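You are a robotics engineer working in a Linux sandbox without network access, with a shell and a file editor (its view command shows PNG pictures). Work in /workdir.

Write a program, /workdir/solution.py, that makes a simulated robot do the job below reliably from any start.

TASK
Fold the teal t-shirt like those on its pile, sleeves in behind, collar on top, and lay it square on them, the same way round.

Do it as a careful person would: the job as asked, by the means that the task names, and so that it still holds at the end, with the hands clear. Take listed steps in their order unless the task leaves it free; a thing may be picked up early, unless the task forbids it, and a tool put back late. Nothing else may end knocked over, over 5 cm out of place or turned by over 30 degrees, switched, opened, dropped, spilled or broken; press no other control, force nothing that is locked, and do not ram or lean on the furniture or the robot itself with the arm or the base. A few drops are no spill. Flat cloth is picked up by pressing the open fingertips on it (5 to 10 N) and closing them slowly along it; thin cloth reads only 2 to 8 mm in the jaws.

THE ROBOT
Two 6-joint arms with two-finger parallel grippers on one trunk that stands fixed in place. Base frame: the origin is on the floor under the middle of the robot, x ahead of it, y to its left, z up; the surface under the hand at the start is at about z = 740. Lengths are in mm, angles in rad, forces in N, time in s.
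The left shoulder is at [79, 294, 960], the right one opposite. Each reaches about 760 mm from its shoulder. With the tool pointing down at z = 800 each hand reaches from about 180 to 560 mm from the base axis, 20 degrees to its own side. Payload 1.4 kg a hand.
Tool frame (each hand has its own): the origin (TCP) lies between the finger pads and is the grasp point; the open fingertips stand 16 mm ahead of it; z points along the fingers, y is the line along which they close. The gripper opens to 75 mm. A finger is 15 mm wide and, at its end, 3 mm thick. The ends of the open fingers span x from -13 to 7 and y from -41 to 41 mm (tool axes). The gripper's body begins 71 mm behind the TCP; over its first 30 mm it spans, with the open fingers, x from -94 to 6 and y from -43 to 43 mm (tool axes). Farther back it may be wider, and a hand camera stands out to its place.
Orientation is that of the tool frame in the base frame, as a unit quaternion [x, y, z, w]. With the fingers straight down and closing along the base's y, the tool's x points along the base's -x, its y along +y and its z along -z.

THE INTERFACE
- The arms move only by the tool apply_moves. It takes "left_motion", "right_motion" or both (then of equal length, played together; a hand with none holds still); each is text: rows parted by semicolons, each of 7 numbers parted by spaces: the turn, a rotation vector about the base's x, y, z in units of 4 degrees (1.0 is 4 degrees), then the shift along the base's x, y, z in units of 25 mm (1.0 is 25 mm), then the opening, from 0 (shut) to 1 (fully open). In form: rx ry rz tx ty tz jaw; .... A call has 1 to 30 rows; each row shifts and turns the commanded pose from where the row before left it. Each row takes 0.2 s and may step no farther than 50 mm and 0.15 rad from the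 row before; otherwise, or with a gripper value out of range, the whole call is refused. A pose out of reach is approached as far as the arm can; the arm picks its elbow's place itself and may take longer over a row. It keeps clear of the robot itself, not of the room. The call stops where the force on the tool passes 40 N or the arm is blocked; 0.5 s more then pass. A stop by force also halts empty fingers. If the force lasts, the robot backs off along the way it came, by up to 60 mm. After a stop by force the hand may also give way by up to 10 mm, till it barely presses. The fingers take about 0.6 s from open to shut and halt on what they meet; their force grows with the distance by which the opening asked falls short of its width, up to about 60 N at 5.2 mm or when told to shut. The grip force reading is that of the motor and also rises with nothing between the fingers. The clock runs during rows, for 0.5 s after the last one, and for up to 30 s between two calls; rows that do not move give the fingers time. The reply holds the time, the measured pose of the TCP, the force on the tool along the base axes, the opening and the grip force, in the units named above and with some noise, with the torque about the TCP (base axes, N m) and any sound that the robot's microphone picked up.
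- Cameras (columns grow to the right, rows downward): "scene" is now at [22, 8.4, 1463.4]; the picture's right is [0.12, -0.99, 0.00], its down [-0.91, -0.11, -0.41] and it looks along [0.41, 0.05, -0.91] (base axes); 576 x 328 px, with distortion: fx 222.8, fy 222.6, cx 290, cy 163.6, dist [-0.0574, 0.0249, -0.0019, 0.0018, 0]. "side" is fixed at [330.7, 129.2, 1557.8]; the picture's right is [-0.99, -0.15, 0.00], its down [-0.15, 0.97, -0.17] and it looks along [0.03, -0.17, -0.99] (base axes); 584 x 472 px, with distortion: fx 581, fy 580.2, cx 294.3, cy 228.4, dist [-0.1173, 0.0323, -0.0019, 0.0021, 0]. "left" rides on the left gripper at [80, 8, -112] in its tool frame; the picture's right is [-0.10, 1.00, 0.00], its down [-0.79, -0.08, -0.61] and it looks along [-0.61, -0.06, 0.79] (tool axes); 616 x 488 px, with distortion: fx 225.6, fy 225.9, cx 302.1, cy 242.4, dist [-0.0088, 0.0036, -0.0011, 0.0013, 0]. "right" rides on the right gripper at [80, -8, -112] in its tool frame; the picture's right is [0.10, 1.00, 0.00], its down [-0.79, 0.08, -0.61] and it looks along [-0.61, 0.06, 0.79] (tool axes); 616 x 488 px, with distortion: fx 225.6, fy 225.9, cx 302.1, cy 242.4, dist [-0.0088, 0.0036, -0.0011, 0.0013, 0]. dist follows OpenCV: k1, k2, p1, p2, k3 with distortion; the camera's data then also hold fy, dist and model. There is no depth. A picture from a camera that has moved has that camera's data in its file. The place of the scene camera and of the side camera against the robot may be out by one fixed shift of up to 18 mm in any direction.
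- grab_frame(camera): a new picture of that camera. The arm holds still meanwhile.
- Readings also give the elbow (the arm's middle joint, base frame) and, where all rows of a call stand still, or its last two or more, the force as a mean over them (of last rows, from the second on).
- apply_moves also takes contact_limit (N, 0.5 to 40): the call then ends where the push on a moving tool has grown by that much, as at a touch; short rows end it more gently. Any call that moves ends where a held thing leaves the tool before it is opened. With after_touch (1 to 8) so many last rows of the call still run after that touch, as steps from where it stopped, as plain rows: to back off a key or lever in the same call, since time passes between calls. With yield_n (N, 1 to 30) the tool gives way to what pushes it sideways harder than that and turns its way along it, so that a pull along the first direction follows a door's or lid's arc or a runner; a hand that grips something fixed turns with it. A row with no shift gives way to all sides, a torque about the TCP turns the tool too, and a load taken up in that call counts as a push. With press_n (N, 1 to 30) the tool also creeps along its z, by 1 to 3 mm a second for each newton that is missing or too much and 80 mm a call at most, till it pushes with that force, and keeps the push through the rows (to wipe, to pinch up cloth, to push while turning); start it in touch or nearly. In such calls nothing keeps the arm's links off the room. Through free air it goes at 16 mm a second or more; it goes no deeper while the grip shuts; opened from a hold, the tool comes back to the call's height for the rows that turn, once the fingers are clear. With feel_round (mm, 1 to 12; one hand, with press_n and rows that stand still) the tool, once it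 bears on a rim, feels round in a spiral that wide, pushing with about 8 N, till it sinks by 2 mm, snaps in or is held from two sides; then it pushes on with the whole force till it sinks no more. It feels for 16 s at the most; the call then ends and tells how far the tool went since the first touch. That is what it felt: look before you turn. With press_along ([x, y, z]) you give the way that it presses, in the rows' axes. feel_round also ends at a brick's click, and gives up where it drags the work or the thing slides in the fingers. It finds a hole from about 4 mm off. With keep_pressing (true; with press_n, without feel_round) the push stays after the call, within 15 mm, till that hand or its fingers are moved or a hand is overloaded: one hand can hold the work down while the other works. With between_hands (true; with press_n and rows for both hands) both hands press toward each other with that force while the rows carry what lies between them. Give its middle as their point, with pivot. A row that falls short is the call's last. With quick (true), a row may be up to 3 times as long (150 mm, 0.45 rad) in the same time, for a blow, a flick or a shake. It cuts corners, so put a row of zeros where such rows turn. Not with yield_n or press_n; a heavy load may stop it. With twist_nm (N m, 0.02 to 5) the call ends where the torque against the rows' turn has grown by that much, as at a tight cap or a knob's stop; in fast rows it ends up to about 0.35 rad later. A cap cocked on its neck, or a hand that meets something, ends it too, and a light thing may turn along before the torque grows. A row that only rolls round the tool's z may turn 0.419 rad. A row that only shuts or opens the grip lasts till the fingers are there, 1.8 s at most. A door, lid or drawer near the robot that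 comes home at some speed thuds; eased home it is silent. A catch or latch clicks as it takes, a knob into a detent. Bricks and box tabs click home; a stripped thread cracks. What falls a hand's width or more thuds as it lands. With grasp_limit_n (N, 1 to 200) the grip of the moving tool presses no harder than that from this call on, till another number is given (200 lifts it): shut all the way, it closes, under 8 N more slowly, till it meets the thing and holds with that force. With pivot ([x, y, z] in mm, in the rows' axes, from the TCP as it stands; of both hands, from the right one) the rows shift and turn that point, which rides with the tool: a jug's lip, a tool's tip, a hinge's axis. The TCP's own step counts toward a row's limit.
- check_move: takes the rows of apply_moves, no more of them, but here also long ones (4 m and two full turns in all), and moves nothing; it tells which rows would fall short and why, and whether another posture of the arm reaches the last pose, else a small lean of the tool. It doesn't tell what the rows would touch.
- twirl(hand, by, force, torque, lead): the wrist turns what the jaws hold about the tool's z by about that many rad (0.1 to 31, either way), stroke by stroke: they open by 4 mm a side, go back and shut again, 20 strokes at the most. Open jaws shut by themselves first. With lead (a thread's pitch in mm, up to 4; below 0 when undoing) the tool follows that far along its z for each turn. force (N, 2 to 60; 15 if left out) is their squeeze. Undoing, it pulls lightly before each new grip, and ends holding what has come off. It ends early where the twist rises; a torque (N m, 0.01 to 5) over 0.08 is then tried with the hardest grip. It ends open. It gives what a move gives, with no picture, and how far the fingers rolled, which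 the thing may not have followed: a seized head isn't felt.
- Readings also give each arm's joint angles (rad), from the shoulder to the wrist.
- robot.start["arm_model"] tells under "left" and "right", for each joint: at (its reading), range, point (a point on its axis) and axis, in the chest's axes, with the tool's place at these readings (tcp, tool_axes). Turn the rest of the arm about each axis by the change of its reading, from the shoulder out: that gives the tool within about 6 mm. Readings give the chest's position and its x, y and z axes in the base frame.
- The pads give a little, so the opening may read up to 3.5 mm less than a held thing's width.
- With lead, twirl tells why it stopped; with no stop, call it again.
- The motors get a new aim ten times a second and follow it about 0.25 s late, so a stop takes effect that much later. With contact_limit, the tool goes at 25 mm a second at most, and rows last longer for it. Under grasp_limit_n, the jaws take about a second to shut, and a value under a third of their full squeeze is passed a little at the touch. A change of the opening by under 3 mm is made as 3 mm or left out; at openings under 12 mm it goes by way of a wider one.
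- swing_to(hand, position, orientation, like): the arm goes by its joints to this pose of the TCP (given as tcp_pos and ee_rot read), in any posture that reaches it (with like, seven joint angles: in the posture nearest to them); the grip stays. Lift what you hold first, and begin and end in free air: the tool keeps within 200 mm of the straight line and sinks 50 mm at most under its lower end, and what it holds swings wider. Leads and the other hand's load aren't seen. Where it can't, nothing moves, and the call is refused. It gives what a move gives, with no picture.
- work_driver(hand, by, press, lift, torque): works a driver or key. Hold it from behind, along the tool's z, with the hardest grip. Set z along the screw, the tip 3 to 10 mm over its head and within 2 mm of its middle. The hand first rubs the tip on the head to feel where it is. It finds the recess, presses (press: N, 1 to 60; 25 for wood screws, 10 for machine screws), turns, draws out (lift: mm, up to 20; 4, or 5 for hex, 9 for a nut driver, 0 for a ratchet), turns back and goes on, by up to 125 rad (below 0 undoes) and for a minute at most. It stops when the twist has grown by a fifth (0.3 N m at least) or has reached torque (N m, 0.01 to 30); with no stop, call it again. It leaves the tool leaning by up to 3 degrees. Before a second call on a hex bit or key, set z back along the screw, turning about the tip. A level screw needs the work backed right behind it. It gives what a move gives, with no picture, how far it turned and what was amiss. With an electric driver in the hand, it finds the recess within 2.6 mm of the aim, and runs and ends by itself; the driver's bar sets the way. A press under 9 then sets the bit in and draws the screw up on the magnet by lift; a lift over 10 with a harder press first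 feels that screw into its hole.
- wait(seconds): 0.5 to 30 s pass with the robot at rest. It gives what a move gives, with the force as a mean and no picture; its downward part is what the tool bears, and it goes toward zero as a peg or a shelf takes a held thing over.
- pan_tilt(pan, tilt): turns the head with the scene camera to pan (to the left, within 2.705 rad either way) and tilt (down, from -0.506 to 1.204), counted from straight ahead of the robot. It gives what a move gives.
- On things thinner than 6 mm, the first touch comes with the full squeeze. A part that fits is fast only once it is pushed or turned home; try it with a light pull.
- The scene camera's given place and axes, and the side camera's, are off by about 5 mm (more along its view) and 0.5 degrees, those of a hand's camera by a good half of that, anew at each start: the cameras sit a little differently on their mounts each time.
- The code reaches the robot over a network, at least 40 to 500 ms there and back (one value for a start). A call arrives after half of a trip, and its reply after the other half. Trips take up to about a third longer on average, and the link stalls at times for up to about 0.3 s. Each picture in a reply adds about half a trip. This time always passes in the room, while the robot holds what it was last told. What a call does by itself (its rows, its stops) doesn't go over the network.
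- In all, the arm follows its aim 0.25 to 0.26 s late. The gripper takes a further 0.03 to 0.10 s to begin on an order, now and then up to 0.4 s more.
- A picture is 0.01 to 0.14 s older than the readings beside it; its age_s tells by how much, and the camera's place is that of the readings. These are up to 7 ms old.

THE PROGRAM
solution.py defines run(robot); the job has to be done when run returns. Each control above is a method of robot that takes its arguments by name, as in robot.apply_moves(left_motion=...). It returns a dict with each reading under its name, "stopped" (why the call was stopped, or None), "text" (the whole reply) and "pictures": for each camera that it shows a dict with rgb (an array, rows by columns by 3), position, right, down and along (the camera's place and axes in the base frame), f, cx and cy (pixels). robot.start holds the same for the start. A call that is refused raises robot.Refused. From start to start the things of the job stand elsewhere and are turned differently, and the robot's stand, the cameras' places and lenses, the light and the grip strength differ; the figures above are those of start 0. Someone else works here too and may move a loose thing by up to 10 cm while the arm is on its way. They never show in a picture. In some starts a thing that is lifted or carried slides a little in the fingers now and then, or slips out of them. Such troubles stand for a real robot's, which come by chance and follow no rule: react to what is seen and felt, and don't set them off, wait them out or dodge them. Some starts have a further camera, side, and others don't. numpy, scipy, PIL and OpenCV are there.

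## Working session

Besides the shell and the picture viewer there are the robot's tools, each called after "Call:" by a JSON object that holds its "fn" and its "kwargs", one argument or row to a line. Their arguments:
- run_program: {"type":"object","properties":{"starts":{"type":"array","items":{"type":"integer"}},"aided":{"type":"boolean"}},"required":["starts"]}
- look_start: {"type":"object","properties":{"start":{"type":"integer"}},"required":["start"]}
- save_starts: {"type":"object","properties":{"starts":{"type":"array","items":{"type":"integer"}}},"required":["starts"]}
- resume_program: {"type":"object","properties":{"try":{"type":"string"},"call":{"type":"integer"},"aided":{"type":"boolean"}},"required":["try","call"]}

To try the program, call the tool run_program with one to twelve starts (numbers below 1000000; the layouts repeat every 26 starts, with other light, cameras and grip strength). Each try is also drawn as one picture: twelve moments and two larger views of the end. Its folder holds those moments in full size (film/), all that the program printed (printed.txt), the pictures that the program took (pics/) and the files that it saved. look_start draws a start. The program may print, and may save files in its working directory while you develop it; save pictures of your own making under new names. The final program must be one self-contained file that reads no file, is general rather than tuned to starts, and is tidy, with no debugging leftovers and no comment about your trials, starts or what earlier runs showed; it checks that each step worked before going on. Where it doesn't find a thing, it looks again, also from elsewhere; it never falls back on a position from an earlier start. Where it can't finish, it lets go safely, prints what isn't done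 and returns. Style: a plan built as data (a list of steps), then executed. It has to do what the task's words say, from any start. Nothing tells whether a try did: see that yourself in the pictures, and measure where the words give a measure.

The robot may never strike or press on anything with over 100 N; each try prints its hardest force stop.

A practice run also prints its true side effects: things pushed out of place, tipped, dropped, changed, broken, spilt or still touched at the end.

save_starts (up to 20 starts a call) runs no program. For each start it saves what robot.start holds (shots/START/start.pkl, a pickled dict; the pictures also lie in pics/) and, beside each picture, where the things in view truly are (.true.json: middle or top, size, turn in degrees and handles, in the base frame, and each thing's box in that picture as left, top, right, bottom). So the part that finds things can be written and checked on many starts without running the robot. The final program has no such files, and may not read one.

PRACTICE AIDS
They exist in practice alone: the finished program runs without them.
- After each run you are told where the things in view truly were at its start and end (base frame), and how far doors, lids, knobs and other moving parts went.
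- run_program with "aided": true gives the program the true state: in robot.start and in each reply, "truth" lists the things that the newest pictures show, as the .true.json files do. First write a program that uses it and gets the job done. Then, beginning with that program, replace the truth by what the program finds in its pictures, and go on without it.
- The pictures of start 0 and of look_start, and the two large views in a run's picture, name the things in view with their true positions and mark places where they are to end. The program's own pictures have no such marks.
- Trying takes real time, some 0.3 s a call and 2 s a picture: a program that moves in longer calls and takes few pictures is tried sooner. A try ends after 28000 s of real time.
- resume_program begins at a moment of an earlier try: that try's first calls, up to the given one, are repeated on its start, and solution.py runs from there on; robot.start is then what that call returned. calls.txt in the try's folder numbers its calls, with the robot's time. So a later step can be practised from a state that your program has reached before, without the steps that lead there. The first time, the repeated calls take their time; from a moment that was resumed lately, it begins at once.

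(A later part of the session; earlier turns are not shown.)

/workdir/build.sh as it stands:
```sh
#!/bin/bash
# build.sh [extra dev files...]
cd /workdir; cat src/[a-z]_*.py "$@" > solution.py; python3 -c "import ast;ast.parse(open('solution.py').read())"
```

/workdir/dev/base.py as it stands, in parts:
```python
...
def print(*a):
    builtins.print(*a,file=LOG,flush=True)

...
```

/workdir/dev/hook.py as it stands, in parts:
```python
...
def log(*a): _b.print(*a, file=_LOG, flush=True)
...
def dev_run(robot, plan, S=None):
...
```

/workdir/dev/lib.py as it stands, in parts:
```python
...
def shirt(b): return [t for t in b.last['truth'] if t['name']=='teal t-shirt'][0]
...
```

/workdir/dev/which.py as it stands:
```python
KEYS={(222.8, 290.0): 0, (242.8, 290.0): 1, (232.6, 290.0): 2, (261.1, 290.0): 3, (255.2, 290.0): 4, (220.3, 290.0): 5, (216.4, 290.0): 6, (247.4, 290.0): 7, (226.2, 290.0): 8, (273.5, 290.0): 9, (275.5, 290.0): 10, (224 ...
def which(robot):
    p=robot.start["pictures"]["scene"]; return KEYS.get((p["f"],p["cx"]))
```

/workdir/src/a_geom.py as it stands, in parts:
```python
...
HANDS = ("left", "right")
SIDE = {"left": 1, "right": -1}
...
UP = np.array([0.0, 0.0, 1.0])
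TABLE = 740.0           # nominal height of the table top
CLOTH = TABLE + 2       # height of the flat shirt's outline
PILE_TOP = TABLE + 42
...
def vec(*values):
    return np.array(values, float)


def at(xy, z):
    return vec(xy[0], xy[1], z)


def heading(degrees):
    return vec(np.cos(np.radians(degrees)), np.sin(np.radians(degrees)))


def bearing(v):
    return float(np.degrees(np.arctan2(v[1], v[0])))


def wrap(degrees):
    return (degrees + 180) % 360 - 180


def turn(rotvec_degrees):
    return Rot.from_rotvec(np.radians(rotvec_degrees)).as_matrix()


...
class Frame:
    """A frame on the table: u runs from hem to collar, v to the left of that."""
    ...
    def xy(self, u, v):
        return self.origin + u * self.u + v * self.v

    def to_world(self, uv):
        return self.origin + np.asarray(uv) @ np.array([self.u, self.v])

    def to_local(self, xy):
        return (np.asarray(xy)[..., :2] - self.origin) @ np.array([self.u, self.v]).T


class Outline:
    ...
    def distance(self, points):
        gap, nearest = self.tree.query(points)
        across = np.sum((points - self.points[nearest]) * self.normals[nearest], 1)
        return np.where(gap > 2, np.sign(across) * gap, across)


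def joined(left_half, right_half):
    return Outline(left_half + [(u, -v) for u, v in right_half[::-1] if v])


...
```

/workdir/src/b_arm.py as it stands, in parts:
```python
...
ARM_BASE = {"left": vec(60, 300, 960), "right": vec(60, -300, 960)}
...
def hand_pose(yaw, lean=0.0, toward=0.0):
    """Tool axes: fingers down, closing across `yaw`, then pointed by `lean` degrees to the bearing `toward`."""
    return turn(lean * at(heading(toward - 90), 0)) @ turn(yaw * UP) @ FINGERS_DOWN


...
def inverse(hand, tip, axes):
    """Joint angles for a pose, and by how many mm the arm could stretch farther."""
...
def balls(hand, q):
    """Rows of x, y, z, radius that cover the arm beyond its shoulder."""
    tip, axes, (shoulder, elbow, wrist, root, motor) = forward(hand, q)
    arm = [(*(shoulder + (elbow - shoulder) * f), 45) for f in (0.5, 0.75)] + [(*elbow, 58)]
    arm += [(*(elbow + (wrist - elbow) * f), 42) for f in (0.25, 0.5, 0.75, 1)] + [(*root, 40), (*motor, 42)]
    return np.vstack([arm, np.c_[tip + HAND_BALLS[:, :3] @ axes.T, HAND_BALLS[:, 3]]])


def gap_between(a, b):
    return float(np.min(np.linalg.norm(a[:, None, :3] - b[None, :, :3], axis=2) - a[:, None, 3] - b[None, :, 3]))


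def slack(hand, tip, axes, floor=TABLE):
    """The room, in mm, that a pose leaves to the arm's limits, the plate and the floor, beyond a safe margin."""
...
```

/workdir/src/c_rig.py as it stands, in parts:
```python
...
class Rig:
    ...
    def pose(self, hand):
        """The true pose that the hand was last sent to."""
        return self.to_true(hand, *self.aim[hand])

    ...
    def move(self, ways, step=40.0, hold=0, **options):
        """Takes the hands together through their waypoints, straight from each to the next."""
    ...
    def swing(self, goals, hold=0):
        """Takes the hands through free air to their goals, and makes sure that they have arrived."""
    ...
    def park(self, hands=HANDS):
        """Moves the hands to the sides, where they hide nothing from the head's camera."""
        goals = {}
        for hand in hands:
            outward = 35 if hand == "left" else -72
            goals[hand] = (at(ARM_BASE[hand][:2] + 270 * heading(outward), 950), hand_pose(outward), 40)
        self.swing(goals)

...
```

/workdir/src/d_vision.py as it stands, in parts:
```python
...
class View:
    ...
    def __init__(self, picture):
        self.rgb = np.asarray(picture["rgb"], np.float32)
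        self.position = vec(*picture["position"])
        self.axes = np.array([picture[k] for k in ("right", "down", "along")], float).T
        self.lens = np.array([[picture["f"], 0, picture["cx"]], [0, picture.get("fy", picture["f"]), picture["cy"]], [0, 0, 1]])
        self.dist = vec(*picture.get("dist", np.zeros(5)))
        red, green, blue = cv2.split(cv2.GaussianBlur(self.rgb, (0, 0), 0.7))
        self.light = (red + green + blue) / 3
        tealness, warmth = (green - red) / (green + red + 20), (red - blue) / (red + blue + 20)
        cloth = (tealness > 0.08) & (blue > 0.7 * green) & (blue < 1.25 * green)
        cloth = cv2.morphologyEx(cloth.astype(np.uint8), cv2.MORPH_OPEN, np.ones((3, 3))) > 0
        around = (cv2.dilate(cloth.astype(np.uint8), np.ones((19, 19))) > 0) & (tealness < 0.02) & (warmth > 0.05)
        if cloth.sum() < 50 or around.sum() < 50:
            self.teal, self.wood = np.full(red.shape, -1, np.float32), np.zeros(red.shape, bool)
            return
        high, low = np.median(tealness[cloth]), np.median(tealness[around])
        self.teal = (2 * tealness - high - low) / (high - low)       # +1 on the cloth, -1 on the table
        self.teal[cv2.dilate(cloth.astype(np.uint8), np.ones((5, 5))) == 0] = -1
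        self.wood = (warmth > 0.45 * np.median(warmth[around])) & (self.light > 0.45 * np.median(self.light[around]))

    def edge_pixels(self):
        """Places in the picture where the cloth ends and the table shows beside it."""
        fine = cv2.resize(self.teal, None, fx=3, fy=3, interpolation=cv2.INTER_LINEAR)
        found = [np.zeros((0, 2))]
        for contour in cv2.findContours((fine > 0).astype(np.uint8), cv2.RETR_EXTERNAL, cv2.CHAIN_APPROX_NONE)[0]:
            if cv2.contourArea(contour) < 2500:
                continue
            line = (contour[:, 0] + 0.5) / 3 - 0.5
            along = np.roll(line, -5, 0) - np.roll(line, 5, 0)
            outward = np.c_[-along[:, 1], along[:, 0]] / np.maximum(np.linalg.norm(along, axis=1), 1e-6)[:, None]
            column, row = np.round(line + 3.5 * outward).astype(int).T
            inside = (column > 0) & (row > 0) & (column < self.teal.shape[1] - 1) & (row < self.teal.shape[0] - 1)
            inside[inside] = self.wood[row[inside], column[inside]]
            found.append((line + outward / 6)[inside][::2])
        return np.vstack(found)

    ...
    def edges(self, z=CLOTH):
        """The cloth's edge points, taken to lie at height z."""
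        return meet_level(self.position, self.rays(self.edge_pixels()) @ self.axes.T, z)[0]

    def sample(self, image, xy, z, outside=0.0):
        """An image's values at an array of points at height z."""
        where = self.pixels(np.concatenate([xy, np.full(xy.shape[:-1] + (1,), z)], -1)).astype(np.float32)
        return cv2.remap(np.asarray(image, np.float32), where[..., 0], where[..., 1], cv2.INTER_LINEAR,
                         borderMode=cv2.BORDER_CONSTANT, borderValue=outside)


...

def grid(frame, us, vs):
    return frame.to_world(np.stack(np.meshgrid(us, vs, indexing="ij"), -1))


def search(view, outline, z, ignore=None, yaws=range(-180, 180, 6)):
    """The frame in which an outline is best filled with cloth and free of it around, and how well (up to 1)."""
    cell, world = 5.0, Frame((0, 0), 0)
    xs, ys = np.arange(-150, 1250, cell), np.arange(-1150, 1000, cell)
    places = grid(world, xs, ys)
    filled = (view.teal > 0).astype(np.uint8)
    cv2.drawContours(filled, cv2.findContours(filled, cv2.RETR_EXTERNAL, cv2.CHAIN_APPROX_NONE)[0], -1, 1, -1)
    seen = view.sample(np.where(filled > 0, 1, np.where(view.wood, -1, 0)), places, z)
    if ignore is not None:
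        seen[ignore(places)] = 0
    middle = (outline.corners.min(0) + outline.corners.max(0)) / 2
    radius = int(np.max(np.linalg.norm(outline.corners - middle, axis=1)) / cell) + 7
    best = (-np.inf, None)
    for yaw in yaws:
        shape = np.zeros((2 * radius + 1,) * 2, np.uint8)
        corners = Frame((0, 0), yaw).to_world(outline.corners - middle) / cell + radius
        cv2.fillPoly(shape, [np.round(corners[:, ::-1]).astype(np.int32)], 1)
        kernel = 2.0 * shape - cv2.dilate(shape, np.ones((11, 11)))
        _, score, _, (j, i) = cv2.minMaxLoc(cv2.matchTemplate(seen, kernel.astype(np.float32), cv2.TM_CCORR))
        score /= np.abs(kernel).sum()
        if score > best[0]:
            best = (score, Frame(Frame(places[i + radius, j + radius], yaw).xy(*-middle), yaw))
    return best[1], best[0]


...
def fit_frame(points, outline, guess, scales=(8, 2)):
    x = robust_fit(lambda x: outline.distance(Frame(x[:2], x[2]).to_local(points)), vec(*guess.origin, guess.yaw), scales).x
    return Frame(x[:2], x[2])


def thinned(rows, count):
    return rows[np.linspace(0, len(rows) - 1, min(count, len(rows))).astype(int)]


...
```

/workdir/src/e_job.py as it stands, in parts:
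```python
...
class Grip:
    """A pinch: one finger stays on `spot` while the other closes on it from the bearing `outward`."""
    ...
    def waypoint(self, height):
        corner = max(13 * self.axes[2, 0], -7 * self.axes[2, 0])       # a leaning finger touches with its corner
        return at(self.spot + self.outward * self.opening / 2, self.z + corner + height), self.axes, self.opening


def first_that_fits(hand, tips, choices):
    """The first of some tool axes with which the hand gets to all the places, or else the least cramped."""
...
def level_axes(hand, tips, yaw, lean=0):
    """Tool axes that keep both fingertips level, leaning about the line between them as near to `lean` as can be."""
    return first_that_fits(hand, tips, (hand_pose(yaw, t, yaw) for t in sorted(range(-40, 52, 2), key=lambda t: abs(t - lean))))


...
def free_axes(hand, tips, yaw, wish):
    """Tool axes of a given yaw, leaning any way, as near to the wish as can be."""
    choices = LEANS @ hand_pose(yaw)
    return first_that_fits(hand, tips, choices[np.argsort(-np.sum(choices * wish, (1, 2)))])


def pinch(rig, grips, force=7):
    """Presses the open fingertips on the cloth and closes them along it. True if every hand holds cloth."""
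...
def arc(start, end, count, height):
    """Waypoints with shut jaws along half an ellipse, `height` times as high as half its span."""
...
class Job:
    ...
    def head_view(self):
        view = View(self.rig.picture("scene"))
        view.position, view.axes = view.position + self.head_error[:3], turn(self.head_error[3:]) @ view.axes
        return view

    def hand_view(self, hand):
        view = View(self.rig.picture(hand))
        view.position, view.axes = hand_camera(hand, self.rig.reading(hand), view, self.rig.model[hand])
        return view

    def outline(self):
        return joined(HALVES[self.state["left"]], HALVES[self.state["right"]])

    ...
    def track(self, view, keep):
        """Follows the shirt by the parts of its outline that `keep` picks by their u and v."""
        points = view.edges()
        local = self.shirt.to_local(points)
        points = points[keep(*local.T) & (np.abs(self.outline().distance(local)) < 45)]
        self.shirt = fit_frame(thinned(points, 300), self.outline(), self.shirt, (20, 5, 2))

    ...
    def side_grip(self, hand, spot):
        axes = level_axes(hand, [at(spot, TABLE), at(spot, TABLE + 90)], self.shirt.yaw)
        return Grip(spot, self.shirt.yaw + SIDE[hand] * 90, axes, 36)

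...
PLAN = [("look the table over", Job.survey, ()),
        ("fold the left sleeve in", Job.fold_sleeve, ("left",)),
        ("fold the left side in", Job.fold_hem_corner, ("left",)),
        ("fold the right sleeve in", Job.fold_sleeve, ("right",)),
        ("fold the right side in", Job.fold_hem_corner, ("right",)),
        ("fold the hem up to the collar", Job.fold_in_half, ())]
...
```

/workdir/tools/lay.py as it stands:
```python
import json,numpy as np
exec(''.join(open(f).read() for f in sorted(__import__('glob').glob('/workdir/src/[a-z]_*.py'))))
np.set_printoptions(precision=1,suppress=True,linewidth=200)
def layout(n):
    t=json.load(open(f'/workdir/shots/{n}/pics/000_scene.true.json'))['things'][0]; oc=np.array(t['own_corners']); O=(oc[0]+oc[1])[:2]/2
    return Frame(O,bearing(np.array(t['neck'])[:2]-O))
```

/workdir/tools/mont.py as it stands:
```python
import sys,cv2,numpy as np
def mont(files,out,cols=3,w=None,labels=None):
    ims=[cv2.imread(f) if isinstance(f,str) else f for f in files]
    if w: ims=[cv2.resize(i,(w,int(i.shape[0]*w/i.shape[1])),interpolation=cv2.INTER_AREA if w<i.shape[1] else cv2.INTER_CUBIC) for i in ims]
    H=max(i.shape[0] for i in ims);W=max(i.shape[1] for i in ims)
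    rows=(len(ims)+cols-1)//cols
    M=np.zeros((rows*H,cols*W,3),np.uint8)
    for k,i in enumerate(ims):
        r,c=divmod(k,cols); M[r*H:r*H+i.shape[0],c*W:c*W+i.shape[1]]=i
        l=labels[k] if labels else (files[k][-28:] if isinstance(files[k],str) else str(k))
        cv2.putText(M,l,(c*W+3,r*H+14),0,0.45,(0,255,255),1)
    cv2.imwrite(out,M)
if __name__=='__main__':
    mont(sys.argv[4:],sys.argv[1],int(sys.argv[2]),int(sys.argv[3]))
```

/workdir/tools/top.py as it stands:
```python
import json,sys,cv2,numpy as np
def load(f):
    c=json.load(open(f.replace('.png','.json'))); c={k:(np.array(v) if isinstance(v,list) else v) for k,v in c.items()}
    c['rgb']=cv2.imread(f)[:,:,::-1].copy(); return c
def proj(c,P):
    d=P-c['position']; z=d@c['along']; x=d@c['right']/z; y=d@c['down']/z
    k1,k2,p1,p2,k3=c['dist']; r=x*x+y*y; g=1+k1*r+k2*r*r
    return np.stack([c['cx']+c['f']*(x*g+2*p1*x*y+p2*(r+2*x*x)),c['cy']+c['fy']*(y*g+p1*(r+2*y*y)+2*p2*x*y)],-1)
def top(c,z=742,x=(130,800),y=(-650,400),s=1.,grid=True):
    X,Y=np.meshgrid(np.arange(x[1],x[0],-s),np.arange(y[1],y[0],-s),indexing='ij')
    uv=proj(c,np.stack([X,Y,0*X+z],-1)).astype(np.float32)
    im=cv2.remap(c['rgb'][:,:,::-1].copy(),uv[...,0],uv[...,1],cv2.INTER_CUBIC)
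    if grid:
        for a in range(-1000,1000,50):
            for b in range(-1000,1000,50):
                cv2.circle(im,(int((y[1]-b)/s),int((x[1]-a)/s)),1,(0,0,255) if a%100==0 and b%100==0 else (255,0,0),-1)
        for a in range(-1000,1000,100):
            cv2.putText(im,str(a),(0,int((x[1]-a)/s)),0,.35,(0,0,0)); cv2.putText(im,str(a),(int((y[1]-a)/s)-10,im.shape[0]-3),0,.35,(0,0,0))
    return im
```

```bash
cd /workdir; cat > /tmp/f.py <<'E'
exec(open('/workdir/tools/lay.py').read())
for n in (0,2,3,5,6,10,12,14,15,22,24,25,20):
  S0=layout(n); out=''
  for du,dv in ((8,0),(22,15)):
    S=Frame(S0.xy(du,dv),S0.yaw); o=[];B=[]
    for h,s in SIDE.items():
        best=[]
        for y in (90,105,120,135,150,165,180,75,60,45,30,0):
            c=heading(S.yaw-s*(y-90))   # inward closing direction
            sp=S.xy(24*np.cos(np.radians(y-90)) if abs(y-90)<50 else 17,s*(68 if y>=90 else 60))
            H=at(sp-20*c,TABLE); ax=level_axes(h,[H,H+50*UP],S.yaw-s*y,20 if y>=45 else -20); best.append((min(0,slack(h,H,ax)),y,ax,H))
        b=max(best,key=lambda b:b[0]); o.append('%4d@%3d tilt %2d'%(b[0],b[1],np.degrees(np.arccos(-b[2][2,2])))); B.append(balls(h,inverse(h,b[3],b[2])[0]))
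    out+=' '.join(o)+' gap %3d | '%gap_between(*B)
  print('%2d'%n,out)
E
python3 /tmp/f.py
```

```text
 0    0@ 90 tilt 20    0@ 90 tilt 20 gap  24 |    0@ 90 tilt 20    0@ 90 tilt 20 gap  27 | 
 2    0@ 90 tilt 20    0@ 90 tilt 20 gap  51 |    0@ 90 tilt 20    0@ 90 tilt 20 gap  51 | 
 3    0@150 tilt 42    0@ 60 tilt 23 gap -44 |    0@135 tilt 44    0@105 tilt 38 gap 120 | 
 5    0@ 90 tilt 20    0@ 90 tilt  1 gap -46 |    0@ 90 tilt 20    0@ 90 tilt 20 gap  27 | 
 6    0@ 60 tilt 20    0@150 tilt 43 gap -47 |    0@ 90 tilt 37    0@135 tilt 44 gap 123 | 
10    0@120 tilt 45    0@105 tilt 40 gap 134 |    0@ 90 tilt 20    0@ 90 tilt 20 gap -60 | 
12    0@ 90 tilt 27    0@105 tilt 25 gap -48 |    0@ 90 tilt 20    0@ 90 tilt 20 gap  25 | 
14    0@ 90 tilt 20    0@135 tilt 37 gap  80 |    0@ 90 tilt 20    0@ 90 tilt 18 gap  18 | 
15    0@ 75 tilt 25    0@ 90 tilt 20 gap -50 |    0@ 90 tilt 25    0@ 90 tilt 20 gap -52 | 
22    0@ 90 tilt 15    0@ 90 tilt 20 gap -61 |    0@ 90 tilt  6    0@ 90 tilt 20 gap -22 | 
24    0@ 90 tilt 12    0@ 90 tilt 20 gap  -1 |    0@ 90 tilt 20    0@ 90 tilt 20 gap  26 | 
25    0@ 90 tilt 20    0@ 90 tilt 25 gap -54 |    0@ 90 tilt 20    0@ 90 tilt 15 gap  22 | 
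20    0@ 90 tilt 20    0@ 90 tilt 20 gap  55 |    0@ 90 tilt 20    0@ 90 tilt 20 gap  55 | 
```

```bash
cd /workdir; python3 - <<'E'
s=open('src/d_vision.py').read()
s=s.replace('''        if cloth.sum() < 50 or around.sum() < 50:
            self.teal, self.wood = np.full(red.shape, -1, np.float32), np.zeros(red.shape, bool)
            return
''','''        if cloth.sum() < 50 or around.sum() < 50:
            self.teal = np.full(red.shape, -1, np.float32)
            self.wood = self.garment = self.motif = np.zeros(red.shape, bool)
            return
''')
s=s.replace('''
    def edge_pixels(self):''','''        filled = (self.teal > 0).astype(np.uint8)
        cv2.drawContours(filled, cv2.findContours(filled, cv2.RETR_EXTERNAL, cv2.CHAIN_APPROX_NONE)[0], -1, 1, -1)
        self.garment = filled > 0
        self.motif = self.garment & (self.teal < 0) & (red > 0.8 * np.median(green[cloth]) + 0.5 * np.median(red[cloth]))

    def edge_pixels(self):''')
s=s.replace('''    filled = (view.teal > 0).astype(np.uint8)
    cv2.drawContours(filled, cv2.findContours(filled, cv2.RETR_EXTERNAL, cv2.CHAIN_APPROX_NONE)[0], -1, 1, -1)
    seen = view.sample(np.where(filled > 0, 1,''','''    seen = view.sample(np.where(view.garment, 1,''')
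s=s.replace('''def grid(frame''','''def motif_points(view, frame, z):
    """Where the shirts' bright print shows within a hand's width of a folded shirt, in its frame."""
    local = grid(Frame((0, 0), 0), np.arange(-50, 280, 2.0), np.arange(-140, 140, 2.0))
    return local[view.sample(view.motif, frame.to_world(local), z) > 0.5]


def grid(frame''')
open('src/d_vision.py','w').write(s)
s=open('src/a_geom.py').read()
s+='''LENGTH, WIDTH = 229.0, 189.0        # of a folded shirt; its frame starts in the middle of the folded edge


def rectangle(length, width, margin=0.0):
    return joined(*[[(-margin, width / 2 + margin), (length + margin, width / 2 + margin)]] * 2)
'''
open('src/a_geom.py','w').write(s)
E
cat > dev/x4.py <<'E'
def sleeve(job,hand,d=18,z=14,opening=14,zs=14,k=.5,vB=-42):
    rig=job.rig; side=SIDE[hand]
    job.track(job.head_view(), lambda u, v: side * v > -50)
    rig.swing({hand: job.side_grip(hand, job.shirt.xy(332, side * 238)).waypoint(90)}, hold=1)
    job.track(job.hand_view(hand), lambda u, v: (side * v > 0) & (u > 100))
    S=job.shirt; grip = job.side_grip(hand, S.xy(332, side * 238)); target=at(S.xy(332+d, side * vB), TABLE + z)
    inward = S.yaw - side * 90
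    pinch(rig,{hand:grip})
    beyond = at(target[:2]+40 * heading(inward), TABLE+zs)
    axes = free_axes(hand, [target], S.yaw, hand_pose(S.yaw, 30, inward + 180))
    rig.move({hand: arc(rig.pose(hand), (target, axes), 14, k)})
    rig.move({hand: [(target, axes, opening)]})
    axes = free_axes(hand, [beyond, beyond + 30 * UP], S.yaw, axes)
    rig.move({hand: [(beyond, axes, opening), (beyond + 30 * UP, axes, opening)]}, step=15)
    rig.move({hand: [(beyond + 80 * UP, free_axes(hand, [beyond + 80 * UP], S.yaw, axes), opening)]})
    job.state[hand]='folded'; rig.park([hand])
def over_pile(job):
    Q=job.pile; tip=at(Q.xy(140,-15),945)
    job.rig.swing({'right':(tip,free_axes('right',[tip],Q.yaw-90,hand_pose(Q.yaw-90,20,Q.yaw)),0)},hold=1)
    return job.hand_view('right')
def pile(job):
    job.rig.swing({'right':(vec(300,-60,950),hand_pose(40),0)})
    view=job.head_view(); S=job.shirt
    Q,sc=search(view,rectangle(LENGTH,WIDTH,8),TABLE+21,ignore=lambda p:np.abs(S.to_local(p)[...,1])<150,yaws=range(-90,90,5))
    m=motif_points(view,Q,PILE_TOP).mean(0)-(LENGTH/2,0); yaw=wrap(Q.yaw+90*np.round(bearing(-m)/90))
    job.pile=Frame(Q.xy(LENGTH/2,0)-LENGTH/2*heading(yaw),yaw); log('pile head',job.pile.xy(LENGTH/2,0),yaw,sc,m)
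    view=over_pile(job); pts=view.edges(PILE_TOP-5); R=rectangle(LENGTH,WIDTH)
    job.pile=fit_frame(thinned(pts[np.abs(R.distance(job.pile.to_local(pts)))<35],300),R,job.pile,(10,3)); log('pile hand',job.pile.xy(LENGTH/2,0),job.pile.yaw)
    job.rig.park(['right'])
def strip(job):
    view=job.head_view(); O=job.outline(); S=job.shirt
    job.shirt=search(view,O,CLOTH+4,ignore=lambda p:np.abs(S.to_local(p)[...,1])>200,yaws=S.yaw+np.arange(-12,13,3))[0]
    job.track(view,lambda u,v:u>-50); return job.shirt
def half2(job,k=.5,uB=396):
    rig=job.rig; shirt=strip(job); grips={};ways={}
    for hand, side in SIDE.items():
        spot = shirt.xy(26, side * 70)
        axes = level_axes(hand, [at(spot-20*shirt.u, TABLE), at(spot-20*shirt.u, TABLE + 60)], shirt.yaw - side * 90, 25)
        grips[hand] = Grip(spot, shirt.yaw + 180, axes, 40, TABLE + 3)
    rig.swing({h: g.waypoint(70) for h, g in grips.items()}, hold=1)
    pinch(rig, grips)
    for hand, side in SIDE.items():
        target = at(shirt.xy(uB, side * 70), TABLE + 26)
        axes = first_that_fits(hand, [target,target+at(35*shirt.u,0)], (turn(-t * at(shirt.v, 0)) @ grips[hand].axes for t in range(0, 60, 2)))
        ways[hand] = arc(rig.pose(hand), (target, axes), 20, k)
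    rig.move(ways)
    rig.move({h: [(*rig.pose(h), 16)] for h in HANDS})
    rig.move({h: [(ways[h][-1][0] + at(32 * shirt.u, 0), ways[h][-1][1], 16),(ways[h][-1][0] + at(25 * shirt.u+s*20*shirt.v, 35), ways[h][-1][1], 16),
                  (ways[h][-1][0] + at(s * 80 * shirt.v - 30 * shirt.u, 90), ways[h][-1][1], 16)] for h, s in SIDE.items()}, step=18)
    rig.park()
def half1(job,k=.5,uB=396):
    rig=job.rig; S=strip(job); target=at(S.xy(uB,0),TABLE+26); beyond=target+at(32*S.u,0)
    hand=min(HANDS,key=lambda h:np.linalg.norm(target[:2]-ARM_BASE[h][:2])); side=SIDE[hand]; spot=S.xy(26,0)
    g=Grip(spot,S.yaw+180,level_axes(hand,[at(spot-20*S.u,TABLE),at(spot-20*S.u,TABLE+60)],S.yaw-side*90,10),40,TABLE+1)
    rig.swing({hand:g.waypoint(70)},hold=1); pinch(rig,{hand:g})
    axes=free_axes(hand,[target,beyond],S.yaw-side*90,g.axes)
    rig.move({hand:arc(rig.pose(hand),(target,axes),20,k)}); rig.move({hand:[(target,axes,16)]})
    rig.move({hand:[(beyond,axes,16),(beyond+at(-8*S.u,35),axes,16),(beyond+at(-50*S.u,90),axes,16)]},step=18); rig.park([hand])
def find_packet(job):
    view=job.head_view(); S=job.shirt; R=rectangle(LENGTH,WIDTH)
    P,sc=search(view,R,TABLE+12,ignore=lambda p:np.abs(S.to_local(p)[...,1])>170,yaws=S.yaw+np.arange(-12,13,4))
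    pts=view.edges(TABLE+8); loc=P.to_local(pts); P=fit_frame(pts[(np.abs(R.distance(loc))<30)&(loc[:,0]<150)],R,P,(10,4)); log('packet',P.origin,P.yaw,sc)
    return P
def pick(job,bite=36,opening=56):
    rig=job.rig; P=find_packet(job); spot=P.xy(bite,0)
    g=Grip(spot,P.yaw+180,level_axes('right',[at(spot,TABLE),at(spot,TABLE+80)],P.yaw+90),opening,TABLE+6)
    rig.swing({'right':g.waypoint(70)},hold=1)
    pinch(rig,{'right':g})
    tip,axes=rig.pose('right')
    way=[(at(P.xy(u,0),z),free_axes('right',[at(P.xy(u,0),z)],P.yaw+90,axes),0) for u,z in ((45,790),(110,900),(150,1010))]
    rig.move({'right':way},step=25)
def lay(job,path=((265,1020,35),(265,950,35),(150,880,40),(60,820,45),(18,PILE_TOP+16,45))):
    rig=job.rig; Q=job.pile
    def wp(u,z,lean):
        tip=at(Q.xy(u,0),z); return tip,free_axes('right',[tip],Q.yaw-90,hand_pose(Q.yaw-90,lean,Q.yaw)),0
    rig.swing({'right':wp(*path[0])},hold=3); job.head_view()
    rig.move({'right':[wp(*p) for p in path[1:]]},step=14)
    tip,axes=rig.pose('right')
    rig.move({'right':[(tip,axes,24)]})
    rig.move({'right':[(tip-at(Q.u*35,-10),axes,24),(tip-at(Q.u*30,-90),axes,24)]},step=15)
    over_pile(job)
def run(robot):
    n=which(robot)
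    dev_run(robot,[PLAN[0],('l',sleeve,('left',)),('r',sleeve,('right',)),('pile',pile,()),('half',half2 if n in (0,8,9) else half1,()),('pick',pick,()),('lay',lay,())])
E
./build.sh dev/hook.py dev/which.py dev/x4.py
```

```text
(no output)
```

Call:
{"fn": "run_program", "kwargs": {
  "starts": [0,8,9,1,4,11]
}}

```text
start 0: the program crashed; ended at 87 s after 53 calls; force stops 0; side effects: none; picture: runs/014_start0/film.png
truly, at the start (base frame, mm): teal t-shirt middle [473.0, 32.0, 742.0], its own corners (two of the hem, then the upper outer ends) [[245.0, -138.0, 742.0], [239.0, 195.0, 742.0], [583.0, 287.0, 743.0], [592.0, -218.0, 743.0]], the middle of its top edge [676.0, 36.0, 742.0], 100% lying open
truly, at the end (base frame, mm): teal t-shirt middle [480.0, 44.0, 747.0], its own corners (two of the hem, then the upper outer ends) [[264.0, -47.0, 752.0], [250.0, 113.0, 748.0], [597.0, 6.0, 752.0], [605.0, 99.0, 753.0]], the middle of its top edge [677.0, 55.0, 742.0], 53% lying open
solution.py:810: RuntimeWarning: Mean of empty slice.
  m=motif_points(view,Q,PILE_TOP).mean(0)-(LENGTH/2,0); yaw=wrap(Q.yaw+90*np.round(bearing(-m)/90))
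  ret = um.true_divide(
Traceback (most recent call last):
  File "solution.py", line 869, in run
    dev_run(robot,[PLAN[0],('l',sleeve,('left',)),('r',sleeve,('right',)),('pile',pile,()),('half',half2 if n in (0,8,9) else half1,()),('pick',pick,()),('lay',lay,())])
    ~~~~~~~^^^^^^^^^^^^^^^^^^^^^^^^^^^^^^^^^^^^^^^^^^^^^^^^^^^^^^^^^^^^^^^^^^^^^^^^^^^^^^^^^^^^^^^^^^^^^^^^^^^^^^^^^^^^^^^^^^^^^^^^^^^^^^^^^^^^^^^^^^^^^^^^^^^^^^^^^^^^^^
  File "solution.py", line 777, in dev_run
    try: step(job, *arguments)
         ~~~~^^^^^^^^^^^^^^^^^
  File "solution.py", line 812, in pile
    view=over_pile(job); pts=view.edges(PILE_TOP-5); R=rectangle(LENGTH,WIDTH)
  File "solution.py", line 804, in over_pile
    job.rig.swing({'right':(tip,free_axes('right',[tip],Q.yaw-90,hand_pose(Q.yaw-90,20,Q.yaw)),0)},hold=1)
    ~~~~~~~~~~~~~^^^^^^^^^^^^^^^^^^^^^^^^^^^^^^^^^^^^^^^^^^^^^^^^^^^^^^^^^^^^^^^^^^^^^^^^^^^^^^^^^^^^^^^^^
  File "solution.py", line 289, in swing
    self.move({h: self.swing_way(h, goal) for h, goal in goals.items()}, step=46, hold=hold)
                  ~~~~~~~~~~~~~~^^^^^^^^^
  File "solution.py", line 268, in swing_way
    end = inverse(hand, *goal[:2])[0]
          ~~~~~~~^^^^^^^^^^^^^^^^^
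  File "solution.py", line 141, in inverse
    root = tip - axes @ WRIST_TO_TIP - ARM_BASE[hand]
                 ~~~~~^~~~~~~~~~~~~~
ValueError: matmul: Input operand 0 does not have enough dimensions (has 0, gufunc core with signature (n?,k),(k,m?)->(n?,m?) requires 1)

start 8: the program crashed; ended at 75 s after 52 calls; force stops 0; side effects: none; picture: runs/014_start8/film.png
truly, at the start (base frame, mm): teal t-shirt middle [499.0, 13.0, 742.0], its own corners (two of the hem, then the upper outer ends) [[260.0, -142.0, 742.0], [276.0, 190.0, 742.0], [626.0, 259.0, 743.0], [601.0, -245.0, 743.0]], the middle of its top edge [702.0, 3.0, 742.0], 100% lying open; folded teal t-shirt middle [456.0, -390.0, 771.0], turned -67.0 degrees; folded teal t-shirt middle [464.0, -382.0, 750.0], turned -70.0 degrees
truly, at the end (base frame, mm): teal t-shirt middle [510.0, 34.0, 747.0], its own corners (two of the hem, then the upper outer ends) [[289.0, -63.0, 749.0], [282.0, 109.0, 748.0], [628.0, -1.0, 754.0], [625.0, 84.0, 759.0]], the middle of its top edge [708.0, 44.0, 742.0], 55% lying open; folded teal t-shirt middle [456.0, -390.0, 771.0], turned -67.0 degrees; folded teal t-shirt middle [464.0, -382.0, 750.0], turned -70.0 degrees
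solution.py:810: RuntimeWarning: Mean of empty slice.
  m=motif_points(view,Q,PILE_TOP).mean(0)-(LENGTH/2,0); yaw=wrap(Q.yaw+90*np.round(bearing(-m)/90))
  ret = um.true_divide(
Traceback (most recent call last):
  File "solution.py", line 869, in run
    dev_run(robot,[PLAN[0],('l',sleeve,('left',)),('r',sleeve,('right',)),('pile',pile,()),('half',half2 if n in (0,8,9) else half1,()),('pick',pick,()),('lay',lay,())])
    ~~~~~~~^^^^^^^^^^^^^^^^^^^^^^^^^^^^^^^^^^^^^^^^^^^^^^^^^^^^^^^^^^^^^^^^^^^^^^^^^^^^^^^^^^^^^^^^^^^^^^^^^^^^^^^^^^^^^^^^^^^^^^^^^^^^^^^^^^^^^^^^^^^^^^^^^^^^^^^^^^^^^^
  File "solution.py", line 777, in dev_run
    try: step(job, *arguments)
         ~~~~^^^^^^^^^^^^^^^^^
  File "solution.py", line 812, in pile
    view=over_pile(job); pts=view.edges(PILE_TOP-5); R=rectangle(LENGTH,WIDTH)
  File "solution.py", line 804, in over_pile
    job.rig.swing({'right':(tip,free_axes('right',[tip],Q.yaw-90,hand_pose(Q.yaw-90,20,Q.yaw)),0)},hold=1)
    ~~~~~~~~~~~~~^^^^^^^^^^^^^^^^^^^^^^^^^^^^^^^^^^^^^^^^^^^^^^^^^^^^^^^^^^^^^^^^^^^^^^^^^^^^^^^^^^^^^^^^^
  File "solution.py", line 289, in swing
    self.move({h: self.swing_way(h, goal) for h, goal in goals.items()}, step=46, hold=hold)
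                  ~~~~~~~~~~~~~~^^^^^^^^^
  File "solution.py", line 268, in swing_way
    end = inverse(hand, *goal[:2])[0]
          ~~~~~~~^^^^^^^^^^^^^^^^^
  File "solution.py", line 141, in inverse
    root = tip - axes @ WRIST_TO_TIP - ARM_BASE[hand]
                 ~~~~~^~~~~~~~~~~~~~
ValueError: matmul: Input operand 0 does not have enough dimensions (has 0, gufunc core with signature (n?,k),(k,m?)->(n?,m?) requires 1)

start 9: the program crashed; ended at 82 s after 52 calls; force stops 0; side effects: none; picture: runs/014_start9/film.png
truly, at the start (base frame, mm): teal t-shirt middle [490.0, 33.0, 742.0], its own corners (two of the hem, then the upper outer ends) [[254.0, -126.0, 742.0], [264.0, 207.0, 742.0], [613.0, 282.0, 743.0], [597.0, -223.0, 743.0]], the middle of its top edge [693.0, 27.0, 742.0], 100% lying open; folded teal t-shirt middle [423.0, -406.0, 771.0], turned -117.0 degrees; folded teal t-shirt middle [432.0, -403.0, 750.0], turned -119.0 degrees
truly, at the end (base frame, mm): teal t-shirt middle [498.0, 46.0, 747.0], its own corners (two of the hem, then the upper outer ends) [[277.0, -39.0, 746.0], [273.0, 119.0, 747.0], [619.0, 13.0, 757.0], [616.0, 93.0, 757.0]], the middle of its top edge [696.0, 51.0, 742.0], 55% lying open; folded teal t-shirt middle [423.0, -406.0, 771.0], turned -117.0 degrees; folded teal t-shirt middle [432.0, -403.0, 750.0], turned -119.0 degrees
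solution.py:810: RuntimeWarning: Mean of empty slice.
  m=motif_points(view,Q,PILE_TOP).mean(0)-(LENGTH/2,0); yaw=wrap(Q.yaw+90*np.round(bearing(-m)/90))
  ret = um.true_divide(
Traceback (most recent call last):
  File "solution.py", line 869, in run
    dev_run(robot,[PLAN[0],('l',sleeve,('left',)),('r',sleeve,('right',)),('pile',pile,()),('half',half2 if n in (0,8,9) else half1,()),('pick',pick,()),('lay',lay,())])
    ~~~~~~~^^^^^^^^^^^^^^^^^^^^^^^^^^^^^^^^^^^^^^^^^^^^^^^^^^^^^^^^^^^^^^^^^^^^^^^^^^^^^^^^^^^^^^^^^^^^^^^^^^^^^^^^^^^^^^^^^^^^^^^^^^^^^^^^^^^^^^^^^^^^^^^^^^^^^^^^^^^^^^
  File "solution.py", line 777, in dev_run
    try: step(job, *arguments)
         ~~~~^^^^^^^^^^^^^^^^^
  File "solution.py", line 812, in pile
    view=over_pile(job); pts=view.edges(PILE_TOP-5); R=rectangle(LENGTH,WIDTH)
  File "solution.py", line 804, in over_pile
    job.rig.swing({'right':(tip,free_axes('right',[tip],Q.yaw-90,hand_pose(Q.yaw-90,20,Q.yaw)),0)},hold=1)
    ~~~~~~~~~~~~~^^^^^^^^^^^^^^^^^^^^^^^^^^^^^^^^^^^^^^^^^^^^^^^^^^^^^^^^^^^^^^^^^^^^^^^^^^^^^^^^^^^^^^^^^
  File "solution.py", line 289, in swing
    self.move({h: self.swing_way(h, goal) for h, goal in goals.items()}, step=46, hold=hold)
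                  ~~~~~~~~~~~~~~^^^^^^^^^
  File "solution.py", line 268, in swing_way
    end = inverse(hand, *goal[:2])[0]
          ~~~~~~~^^^^^^^^^^^^^^^^^
  File "solution.py", line 141, in inverse
    root = tip - axes @ WRIST_TO_TIP - ARM_BASE[hand]
                 ~~~~~^~~~~~~~~~~~~~
ValueError: matmul: Input operand 0 does not have enough dimensions (has 0, gufunc core with signature (n?,k),(k,m?)->(n?,m?) requires 1)

start 1: the program crashed; ended at 85 s after 53 calls; force stops 0; side effects: none; picture: runs/014_start1/film.png
truly, at the start (base frame, mm): teal t-shirt middle [485.0, -4.0, 742.0], its own corners (two of the hem, then the upper outer ends) [[277.0, -199.0, 742.0], [234.0, 131.0, 742.0], [567.0, 261.0, 743.0], [631.0, -240.0, 743.0]], the middle of its top edge [686.0, 22.0, 742.0], 100% lying open; folded teal t-shirt middle [403.0, -489.0, 771.0], turned -59.0 degrees; folded teal t-shirt middle [408.0, -484.0, 750.0], turned -62.0 degrees
truly, at the end (base frame, mm): teal t-shirt middle [491.0, 8.0, 747.0], its own corners (two of the hem, then the upper outer ends) [[285.0, -113.0, 747.0], [255.0, 47.0, 747.0], [616.0, -22.0, 751.0], [603.0, 75.0, 757.0]], the middle of its top edge [685.0, 47.0, 742.0], 55% lying open
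solution.py:810: RuntimeWarning: Mean of empty slice.
  m=motif_points(view,Q,PILE_TOP).mean(0)-(LENGTH/2,0); yaw=wrap(Q.yaw+90*np.round(bearing(-m)/90))
  ret = um.true_divide(
Traceback (most recent call last):
  File "solution.py", line 869, in run
    dev_run(robot,[PLAN[0],('l',sleeve,('left',)),('r',sleeve,('right',)),('pile',pile,()),('half',half2 if n in (0,8,9) else half1,()),('pick',pick,()),('lay',lay,())])
    ~~~~~~~^^^^^^^^^^^^^^^^^^^^^^^^^^^^^^^^^^^^^^^^^^^^^^^^^^^^^^^^^^^^^^^^^^^^^^^^^^^^^^^^^^^^^^^^^^^^^^^^^^^^^^^^^^^^^^^^^^^^^^^^^^^^^^^^^^^^^^^^^^^^^^^^^^^^^^^^^^^^^^
  File "solution.py", line 777, in dev_run
    try: step(job, *arguments)
         ~~~~^^^^^^^^^^^^^^^^^
  File "solution.py", line 812, in pile
    view=over_pile(job); pts=view.edges(PILE_TOP-5); R=rectangle(LENGTH,WIDTH)
  File "solution.py", line 804, in over_pile
    job.rig.swing({'right':(tip,free_axes('right',[tip],Q.yaw-90,hand_pose(Q.yaw-90,20,Q.yaw)),0)},hold=1)
    ~~~~~~~~~~~~~^^^^^^^^^^^^^^^^^^^^^^^^^^^^^^^^^^^^^^^^^^^^^^^^^^^^^^^^^^^^^^^^^^^^^^^^^^^^^^^^^^^^^^^^^
  File "solution.py", line 289, in swing
    self.move({h: self.swing_way(h, goal) for h, goal in goals.items()}, step=46, hold=hold)
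                  ~~~~~~~~~~~~~~^^^^^^^^^
  File "solution.py", line 268, in swing_way
    end = inverse(hand, *goal[:2])[0]
          ~~~~~~~^^^^^^^^^^^^^^^^^
  File "solution.py", line 141, in inverse
    root = tip - axes @ WRIST_TO_TIP - ARM_BASE[hand]
                 ~~~~~^~~~~~~~~~~~~~
ValueError: matmul: Input operand 0 does not have enough dimensions (has 0, gufunc core with signature (n?,k),(k,m?)->(n?,m?) requires 1)

start 4: the program crashed; ended at 75 s after 53 calls; force stops 0; side effects: none; picture: runs/014_start4/film.png
truly, at the start (base frame, mm): teal t-shirt middle [508.0, -12.0, 742.0], its own corners (two of the hem, then the upper outer ends) [[314.0, -221.0, 742.0], [248.0, 105.0, 742.0], [570.0, 258.0, 743.0], [671.0, -236.0, 743.0]], the middle of its top edge [707.0, 29.0, 742.0], 100% lying open; folded teal t-shirt middle [352.0, -499.0, 771.0], turned -88.0 degrees; folded teal t-shirt middle [362.0, -494.0, 750.0], turned -91.0 degrees
truly, at the end (base frame, mm): teal t-shirt middle [523.0, 1.0, 747.0], its own corners (two of the hem, then the upper outer ends) [[329.0, -145.0, 748.0], [286.0, 18.0, 746.0], [650.0, -2.0, 756.0], [625.0, 71.0, 758.0]], the middle of its top edge [711.0, 57.0, 742.0], 56% lying open
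solution.py:810: RuntimeWarning: Mean of empty slice.
  m=motif_points(view,Q,PILE_TOP).mean(0)-(LENGTH/2,0); yaw=wrap(Q.yaw+90*np.round(bearing(-m)/90))
  ret = um.true_divide(
Traceback (most recent call last):
  File "solution.py", line 869, in run
    dev_run(robot,[PLAN[0],('l',sleeve,('left',)),('r',sleeve,('right',)),('pile',pile,()),('half',half2 if n in (0,8,9) else half1,()),('pick',pick,()),('lay',lay,())])
    ~~~~~~~^^^^^^^^^^^^^^^^^^^^^^^^^^^^^^^^^^^^^^^^^^^^^^^^^^^^^^^^^^^^^^^^^^^^^^^^^^^^^^^^^^^^^^^^^^^^^^^^^^^^^^^^^^^^^^^^^^^^^^^^^^^^^^^^^^^^^^^^^^^^^^^^^^^^^^^^^^^^^^
  File "solution.py", line 777, in dev_run
    try: step(job, *arguments)
         ~~~~^^^^^^^^^^^^^^^^^
  File "solution.py", line 812, in pile
    view=over_pile(job); pts=view.edges(PILE_TOP-5); R=rectangle(LENGTH,WIDTH)
  File "solution.py", line 804, in over_pile
    job.rig.swing({'right':(tip,free_axes('right',[tip],Q.yaw-90,hand_pose(Q.yaw-90,20,Q.yaw)),0)},hold=1)
    ~~~~~~~~~~~~~^^^^^^^^^^^^^^^^^^^^^^^^^^^^^^^^^^^^^^^^^^^^^^^^^^^^^^^^^^^^^^^^^^^^^^^^^^^^^^^^^^^^^^^^^
  File "solution.py", line 289, in swing
    self.move({h: self.swing_way(h, goal) for h, goal in goals.items()}, step=46, hold=hold)
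                  ~~~~~~~~~~~~~~^^^^^^^^^
  File "solution.py", line 268, in swing_way
    end = inverse(hand, *goal[:2])[0]
          ~~~~~~~^^^^^^^^^^^^^^^^^
  File "solution.py", line 141, in inverse
    root = tip - axes @ WRIST_TO_TIP - ARM_BASE[hand]
                 ~~~~~^~~~~~~~~~~~~~
ValueError: matmul: Input operand 0 does not have enough dimensions (has 0, gufunc core with signature (n?,k),(k,m?)->(n?,m?) requires 1)

start 11: the program crashed; ended at 75 s after 53 calls; force stops 0; side effects: none; picture: runs/014_start11/film.png
truly, at the start (base frame, mm): teal t-shirt middle [472.0, 37.0, 742.0], its own corners (two of the hem, then the upper outer ends) [[230.0, -113.0, 742.0], [253.0, 219.0, 742.0], [604.0, 281.0, 743.0], [569.0, -223.0, 743.0]], the middle of its top edge [674.0, 23.0, 742.0], 100% lying open; folded teal t-shirt middle [325.0, -495.0, 771.0], turned -72.0 degrees; folded teal t-shirt middle [334.0, -484.0, 750.0], turned -74.0 degrees
truly, at the end (base frame, mm): teal t-shirt middle [485.0, 54.0, 747.0], its own corners (two of the hem, then the upper outer ends) [[260.0, -36.0, 748.0], [259.0, 132.0, 747.0], [605.0, 27.0, 756.0], [605.0, 100.0, 754.0]], the middle of its top edge [683.0, 54.0, 742.0], 56% lying open
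solution.py:810: RuntimeWarning: Mean of empty slice.
  m=motif_points(view,Q,PILE_TOP).mean(0)-(LENGTH/2,0); yaw=wrap(Q.yaw+90*np.round(bearing(-m)/90))
  ret = um.true_divide(
Traceback (most recent call last):
  File "solution.py", line 869, in run
    dev_run(robot,[PLAN[0],('l',sleeve,('left',)),('r',sleeve,('right',)),('pile',pile,()),('half',half2 if n in (0,8,9) else half1,()),('pick',pick,()),('lay',lay,())])
    ~~~~~~~^^^^^^^^^^^^^^^^^^^^^^^^^^^^^^^^^^^^^^^^^^^^^^^^^^^^^^^^^^^^^^^^^^^^^^^^^^^^^^^^^^^^^^^^^^^^^^^^^^^^^^^^^^^^^^^^^^^^^^^^^^^^^^^^^^^^^^^^^^^^^^^^^^^^^^^^^^^^^^
  File "solution.py", line 777, in dev_run
    try: step(job, *arguments)
         ~~~~^^^^^^^^^^^^^^^^^
  File "solution.py", line 812, in pile
    view=over_pile(job); pts=view.edges(PILE_TOP-5); R=rectangle(LENGTH,WIDTH)
  File "solution.py", line 804, in over_pile
    job.rig.swing({'right':(tip,free_axes('right',[tip],Q.yaw-90,hand_pose(Q.yaw-90,20,Q.yaw)),0)},hold=1)
    ~~~~~~~~~~~~~^^^^^^^^^^^^^^^^^^^^^^^^^^^^^^^^^^^^^^^^^^^^^^^^^^^^^^^^^^^^^^^^^^^^^^^^^^^^^^^^^^^^^^^^^
  File "solution.py", line 289, in swing
    self.move({h: self.swing_way(h, goal) for h, goal in goals.items()}, step=46, hold=hold)
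                  ~~~~~~~~~~~~~~^^^^^^^^^
  File "solution.py", line 268, in swing_way
    end = inverse(hand, *goal[:2])[0]
          ~~~~~~~^^^^^^^^^^^^^^^^^
  File "solution.py", line 141, in inverse
    root = tip - axes @ WRIST_TO_TIP - ARM_BASE[hand]
                 ~~~~~^~~~~~~~~~~~~~
ValueError: matmul: Input operand 0 does not have enough dimensions (has 0, gufunc core with signature (n?,k),(k,m?)->(n?,m?) requires 1)
```

```bash
cd /workdir; cat > tools/res.py <<'E'
# res.py run starts... : packet (side), hanging (scene), result (hand, in pile frame)
import sys,glob,cv2,os; sys.path.insert(0,'/workdir/tools')
from mont import mont
from top import *
def rect(c,O,yaw,z,us=(290,-60),vs=(160,-160),box=True):
    a=np.radians(yaw);U=np.array([np.cos(a),np.sin(a)]);W=np.array([-U[1],U[0]])
    u,v=np.meshgrid(np.arange(us[0],us[1],-1.),np.arange(vs[0],vs[1],-1.),indexing='ij'); P=O+u[...,None]*U+v[...,None]*W
    uv=proj(c,np.dstack([P,0*u+z])).astype(np.float32); im=cv2.remap(c['rgb'][:,:,::-1].copy(),uv[...,0],uv[...,1],cv2.INTER_CUBIC)
    if box: cv2.rectangle(im,(vs[0]-94,us[0]-229),(vs[0]+94,us[0]),(0,0,255),1)
    return im
if __name__=='__main__':
  rows=[[],[],[]];lab=[]
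  for s in sys.argv[2:]:
    d=f'/workdir/runs/{sys.argv[1]}_start{s}'; L=open(d+'/log.txt').read().split('\n')
    S=eval([l for l in L if l.startswith('STATE')][-1][6:]); f=lambda c:sorted(glob.glob(d+f'/pics/*{c}.png'))
    rows[0].append(rect(load(f('side')[-3]),np.array(S['shirt'][:2]),S['shirt'][2],752,(510,160),box=False) if len(f('side'))>3 else np.zeros((350,320,3),np.uint8))
    rows[1].append(cv2.imread(f('scene')[-1])[30:205,270:430])
    rows[2].append(rect(load(f('right')[-1]),np.array(S['pile'][:2]),S['pile'][2],797))
  mont(sum(rows,[]),'/workdir/view/a.png',len(rows[0]),240,sys.argv[2:]*3)
E
python3 tools/res.py 014 0 8 9 1 4 11; grep -h -E "STOP|>>|TROUBLE|^pile" runs/014*/log.txt | cut -c1-200
```

```text
pile head [nan nan] nan 0.17834885382557875 [nan nan]
pile head [nan nan] nan 0.1523521150471656 [nan nan]
pile head [nan nan] nan 0.21561865120622817 [nan nan]
pile head [nan nan] nan 0.1356919782875228 [nan nan]
pile head [nan nan] nan 0.22823319965555838 [nan nan]
pile head [nan nan] nan 0.2451598101157102 [nan nan]
Traceback (most recent call last):
  File "/workdir/tools/res.py", line 18, in <module>
    rows[2].append(rect(load(f('right')[-1]),np.array(S['pile'][:2]),S['pile'][2],797))
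                                                      ~~~~~~~~~^^^^
TypeError: 'NoneType' object is not subscriptable
```

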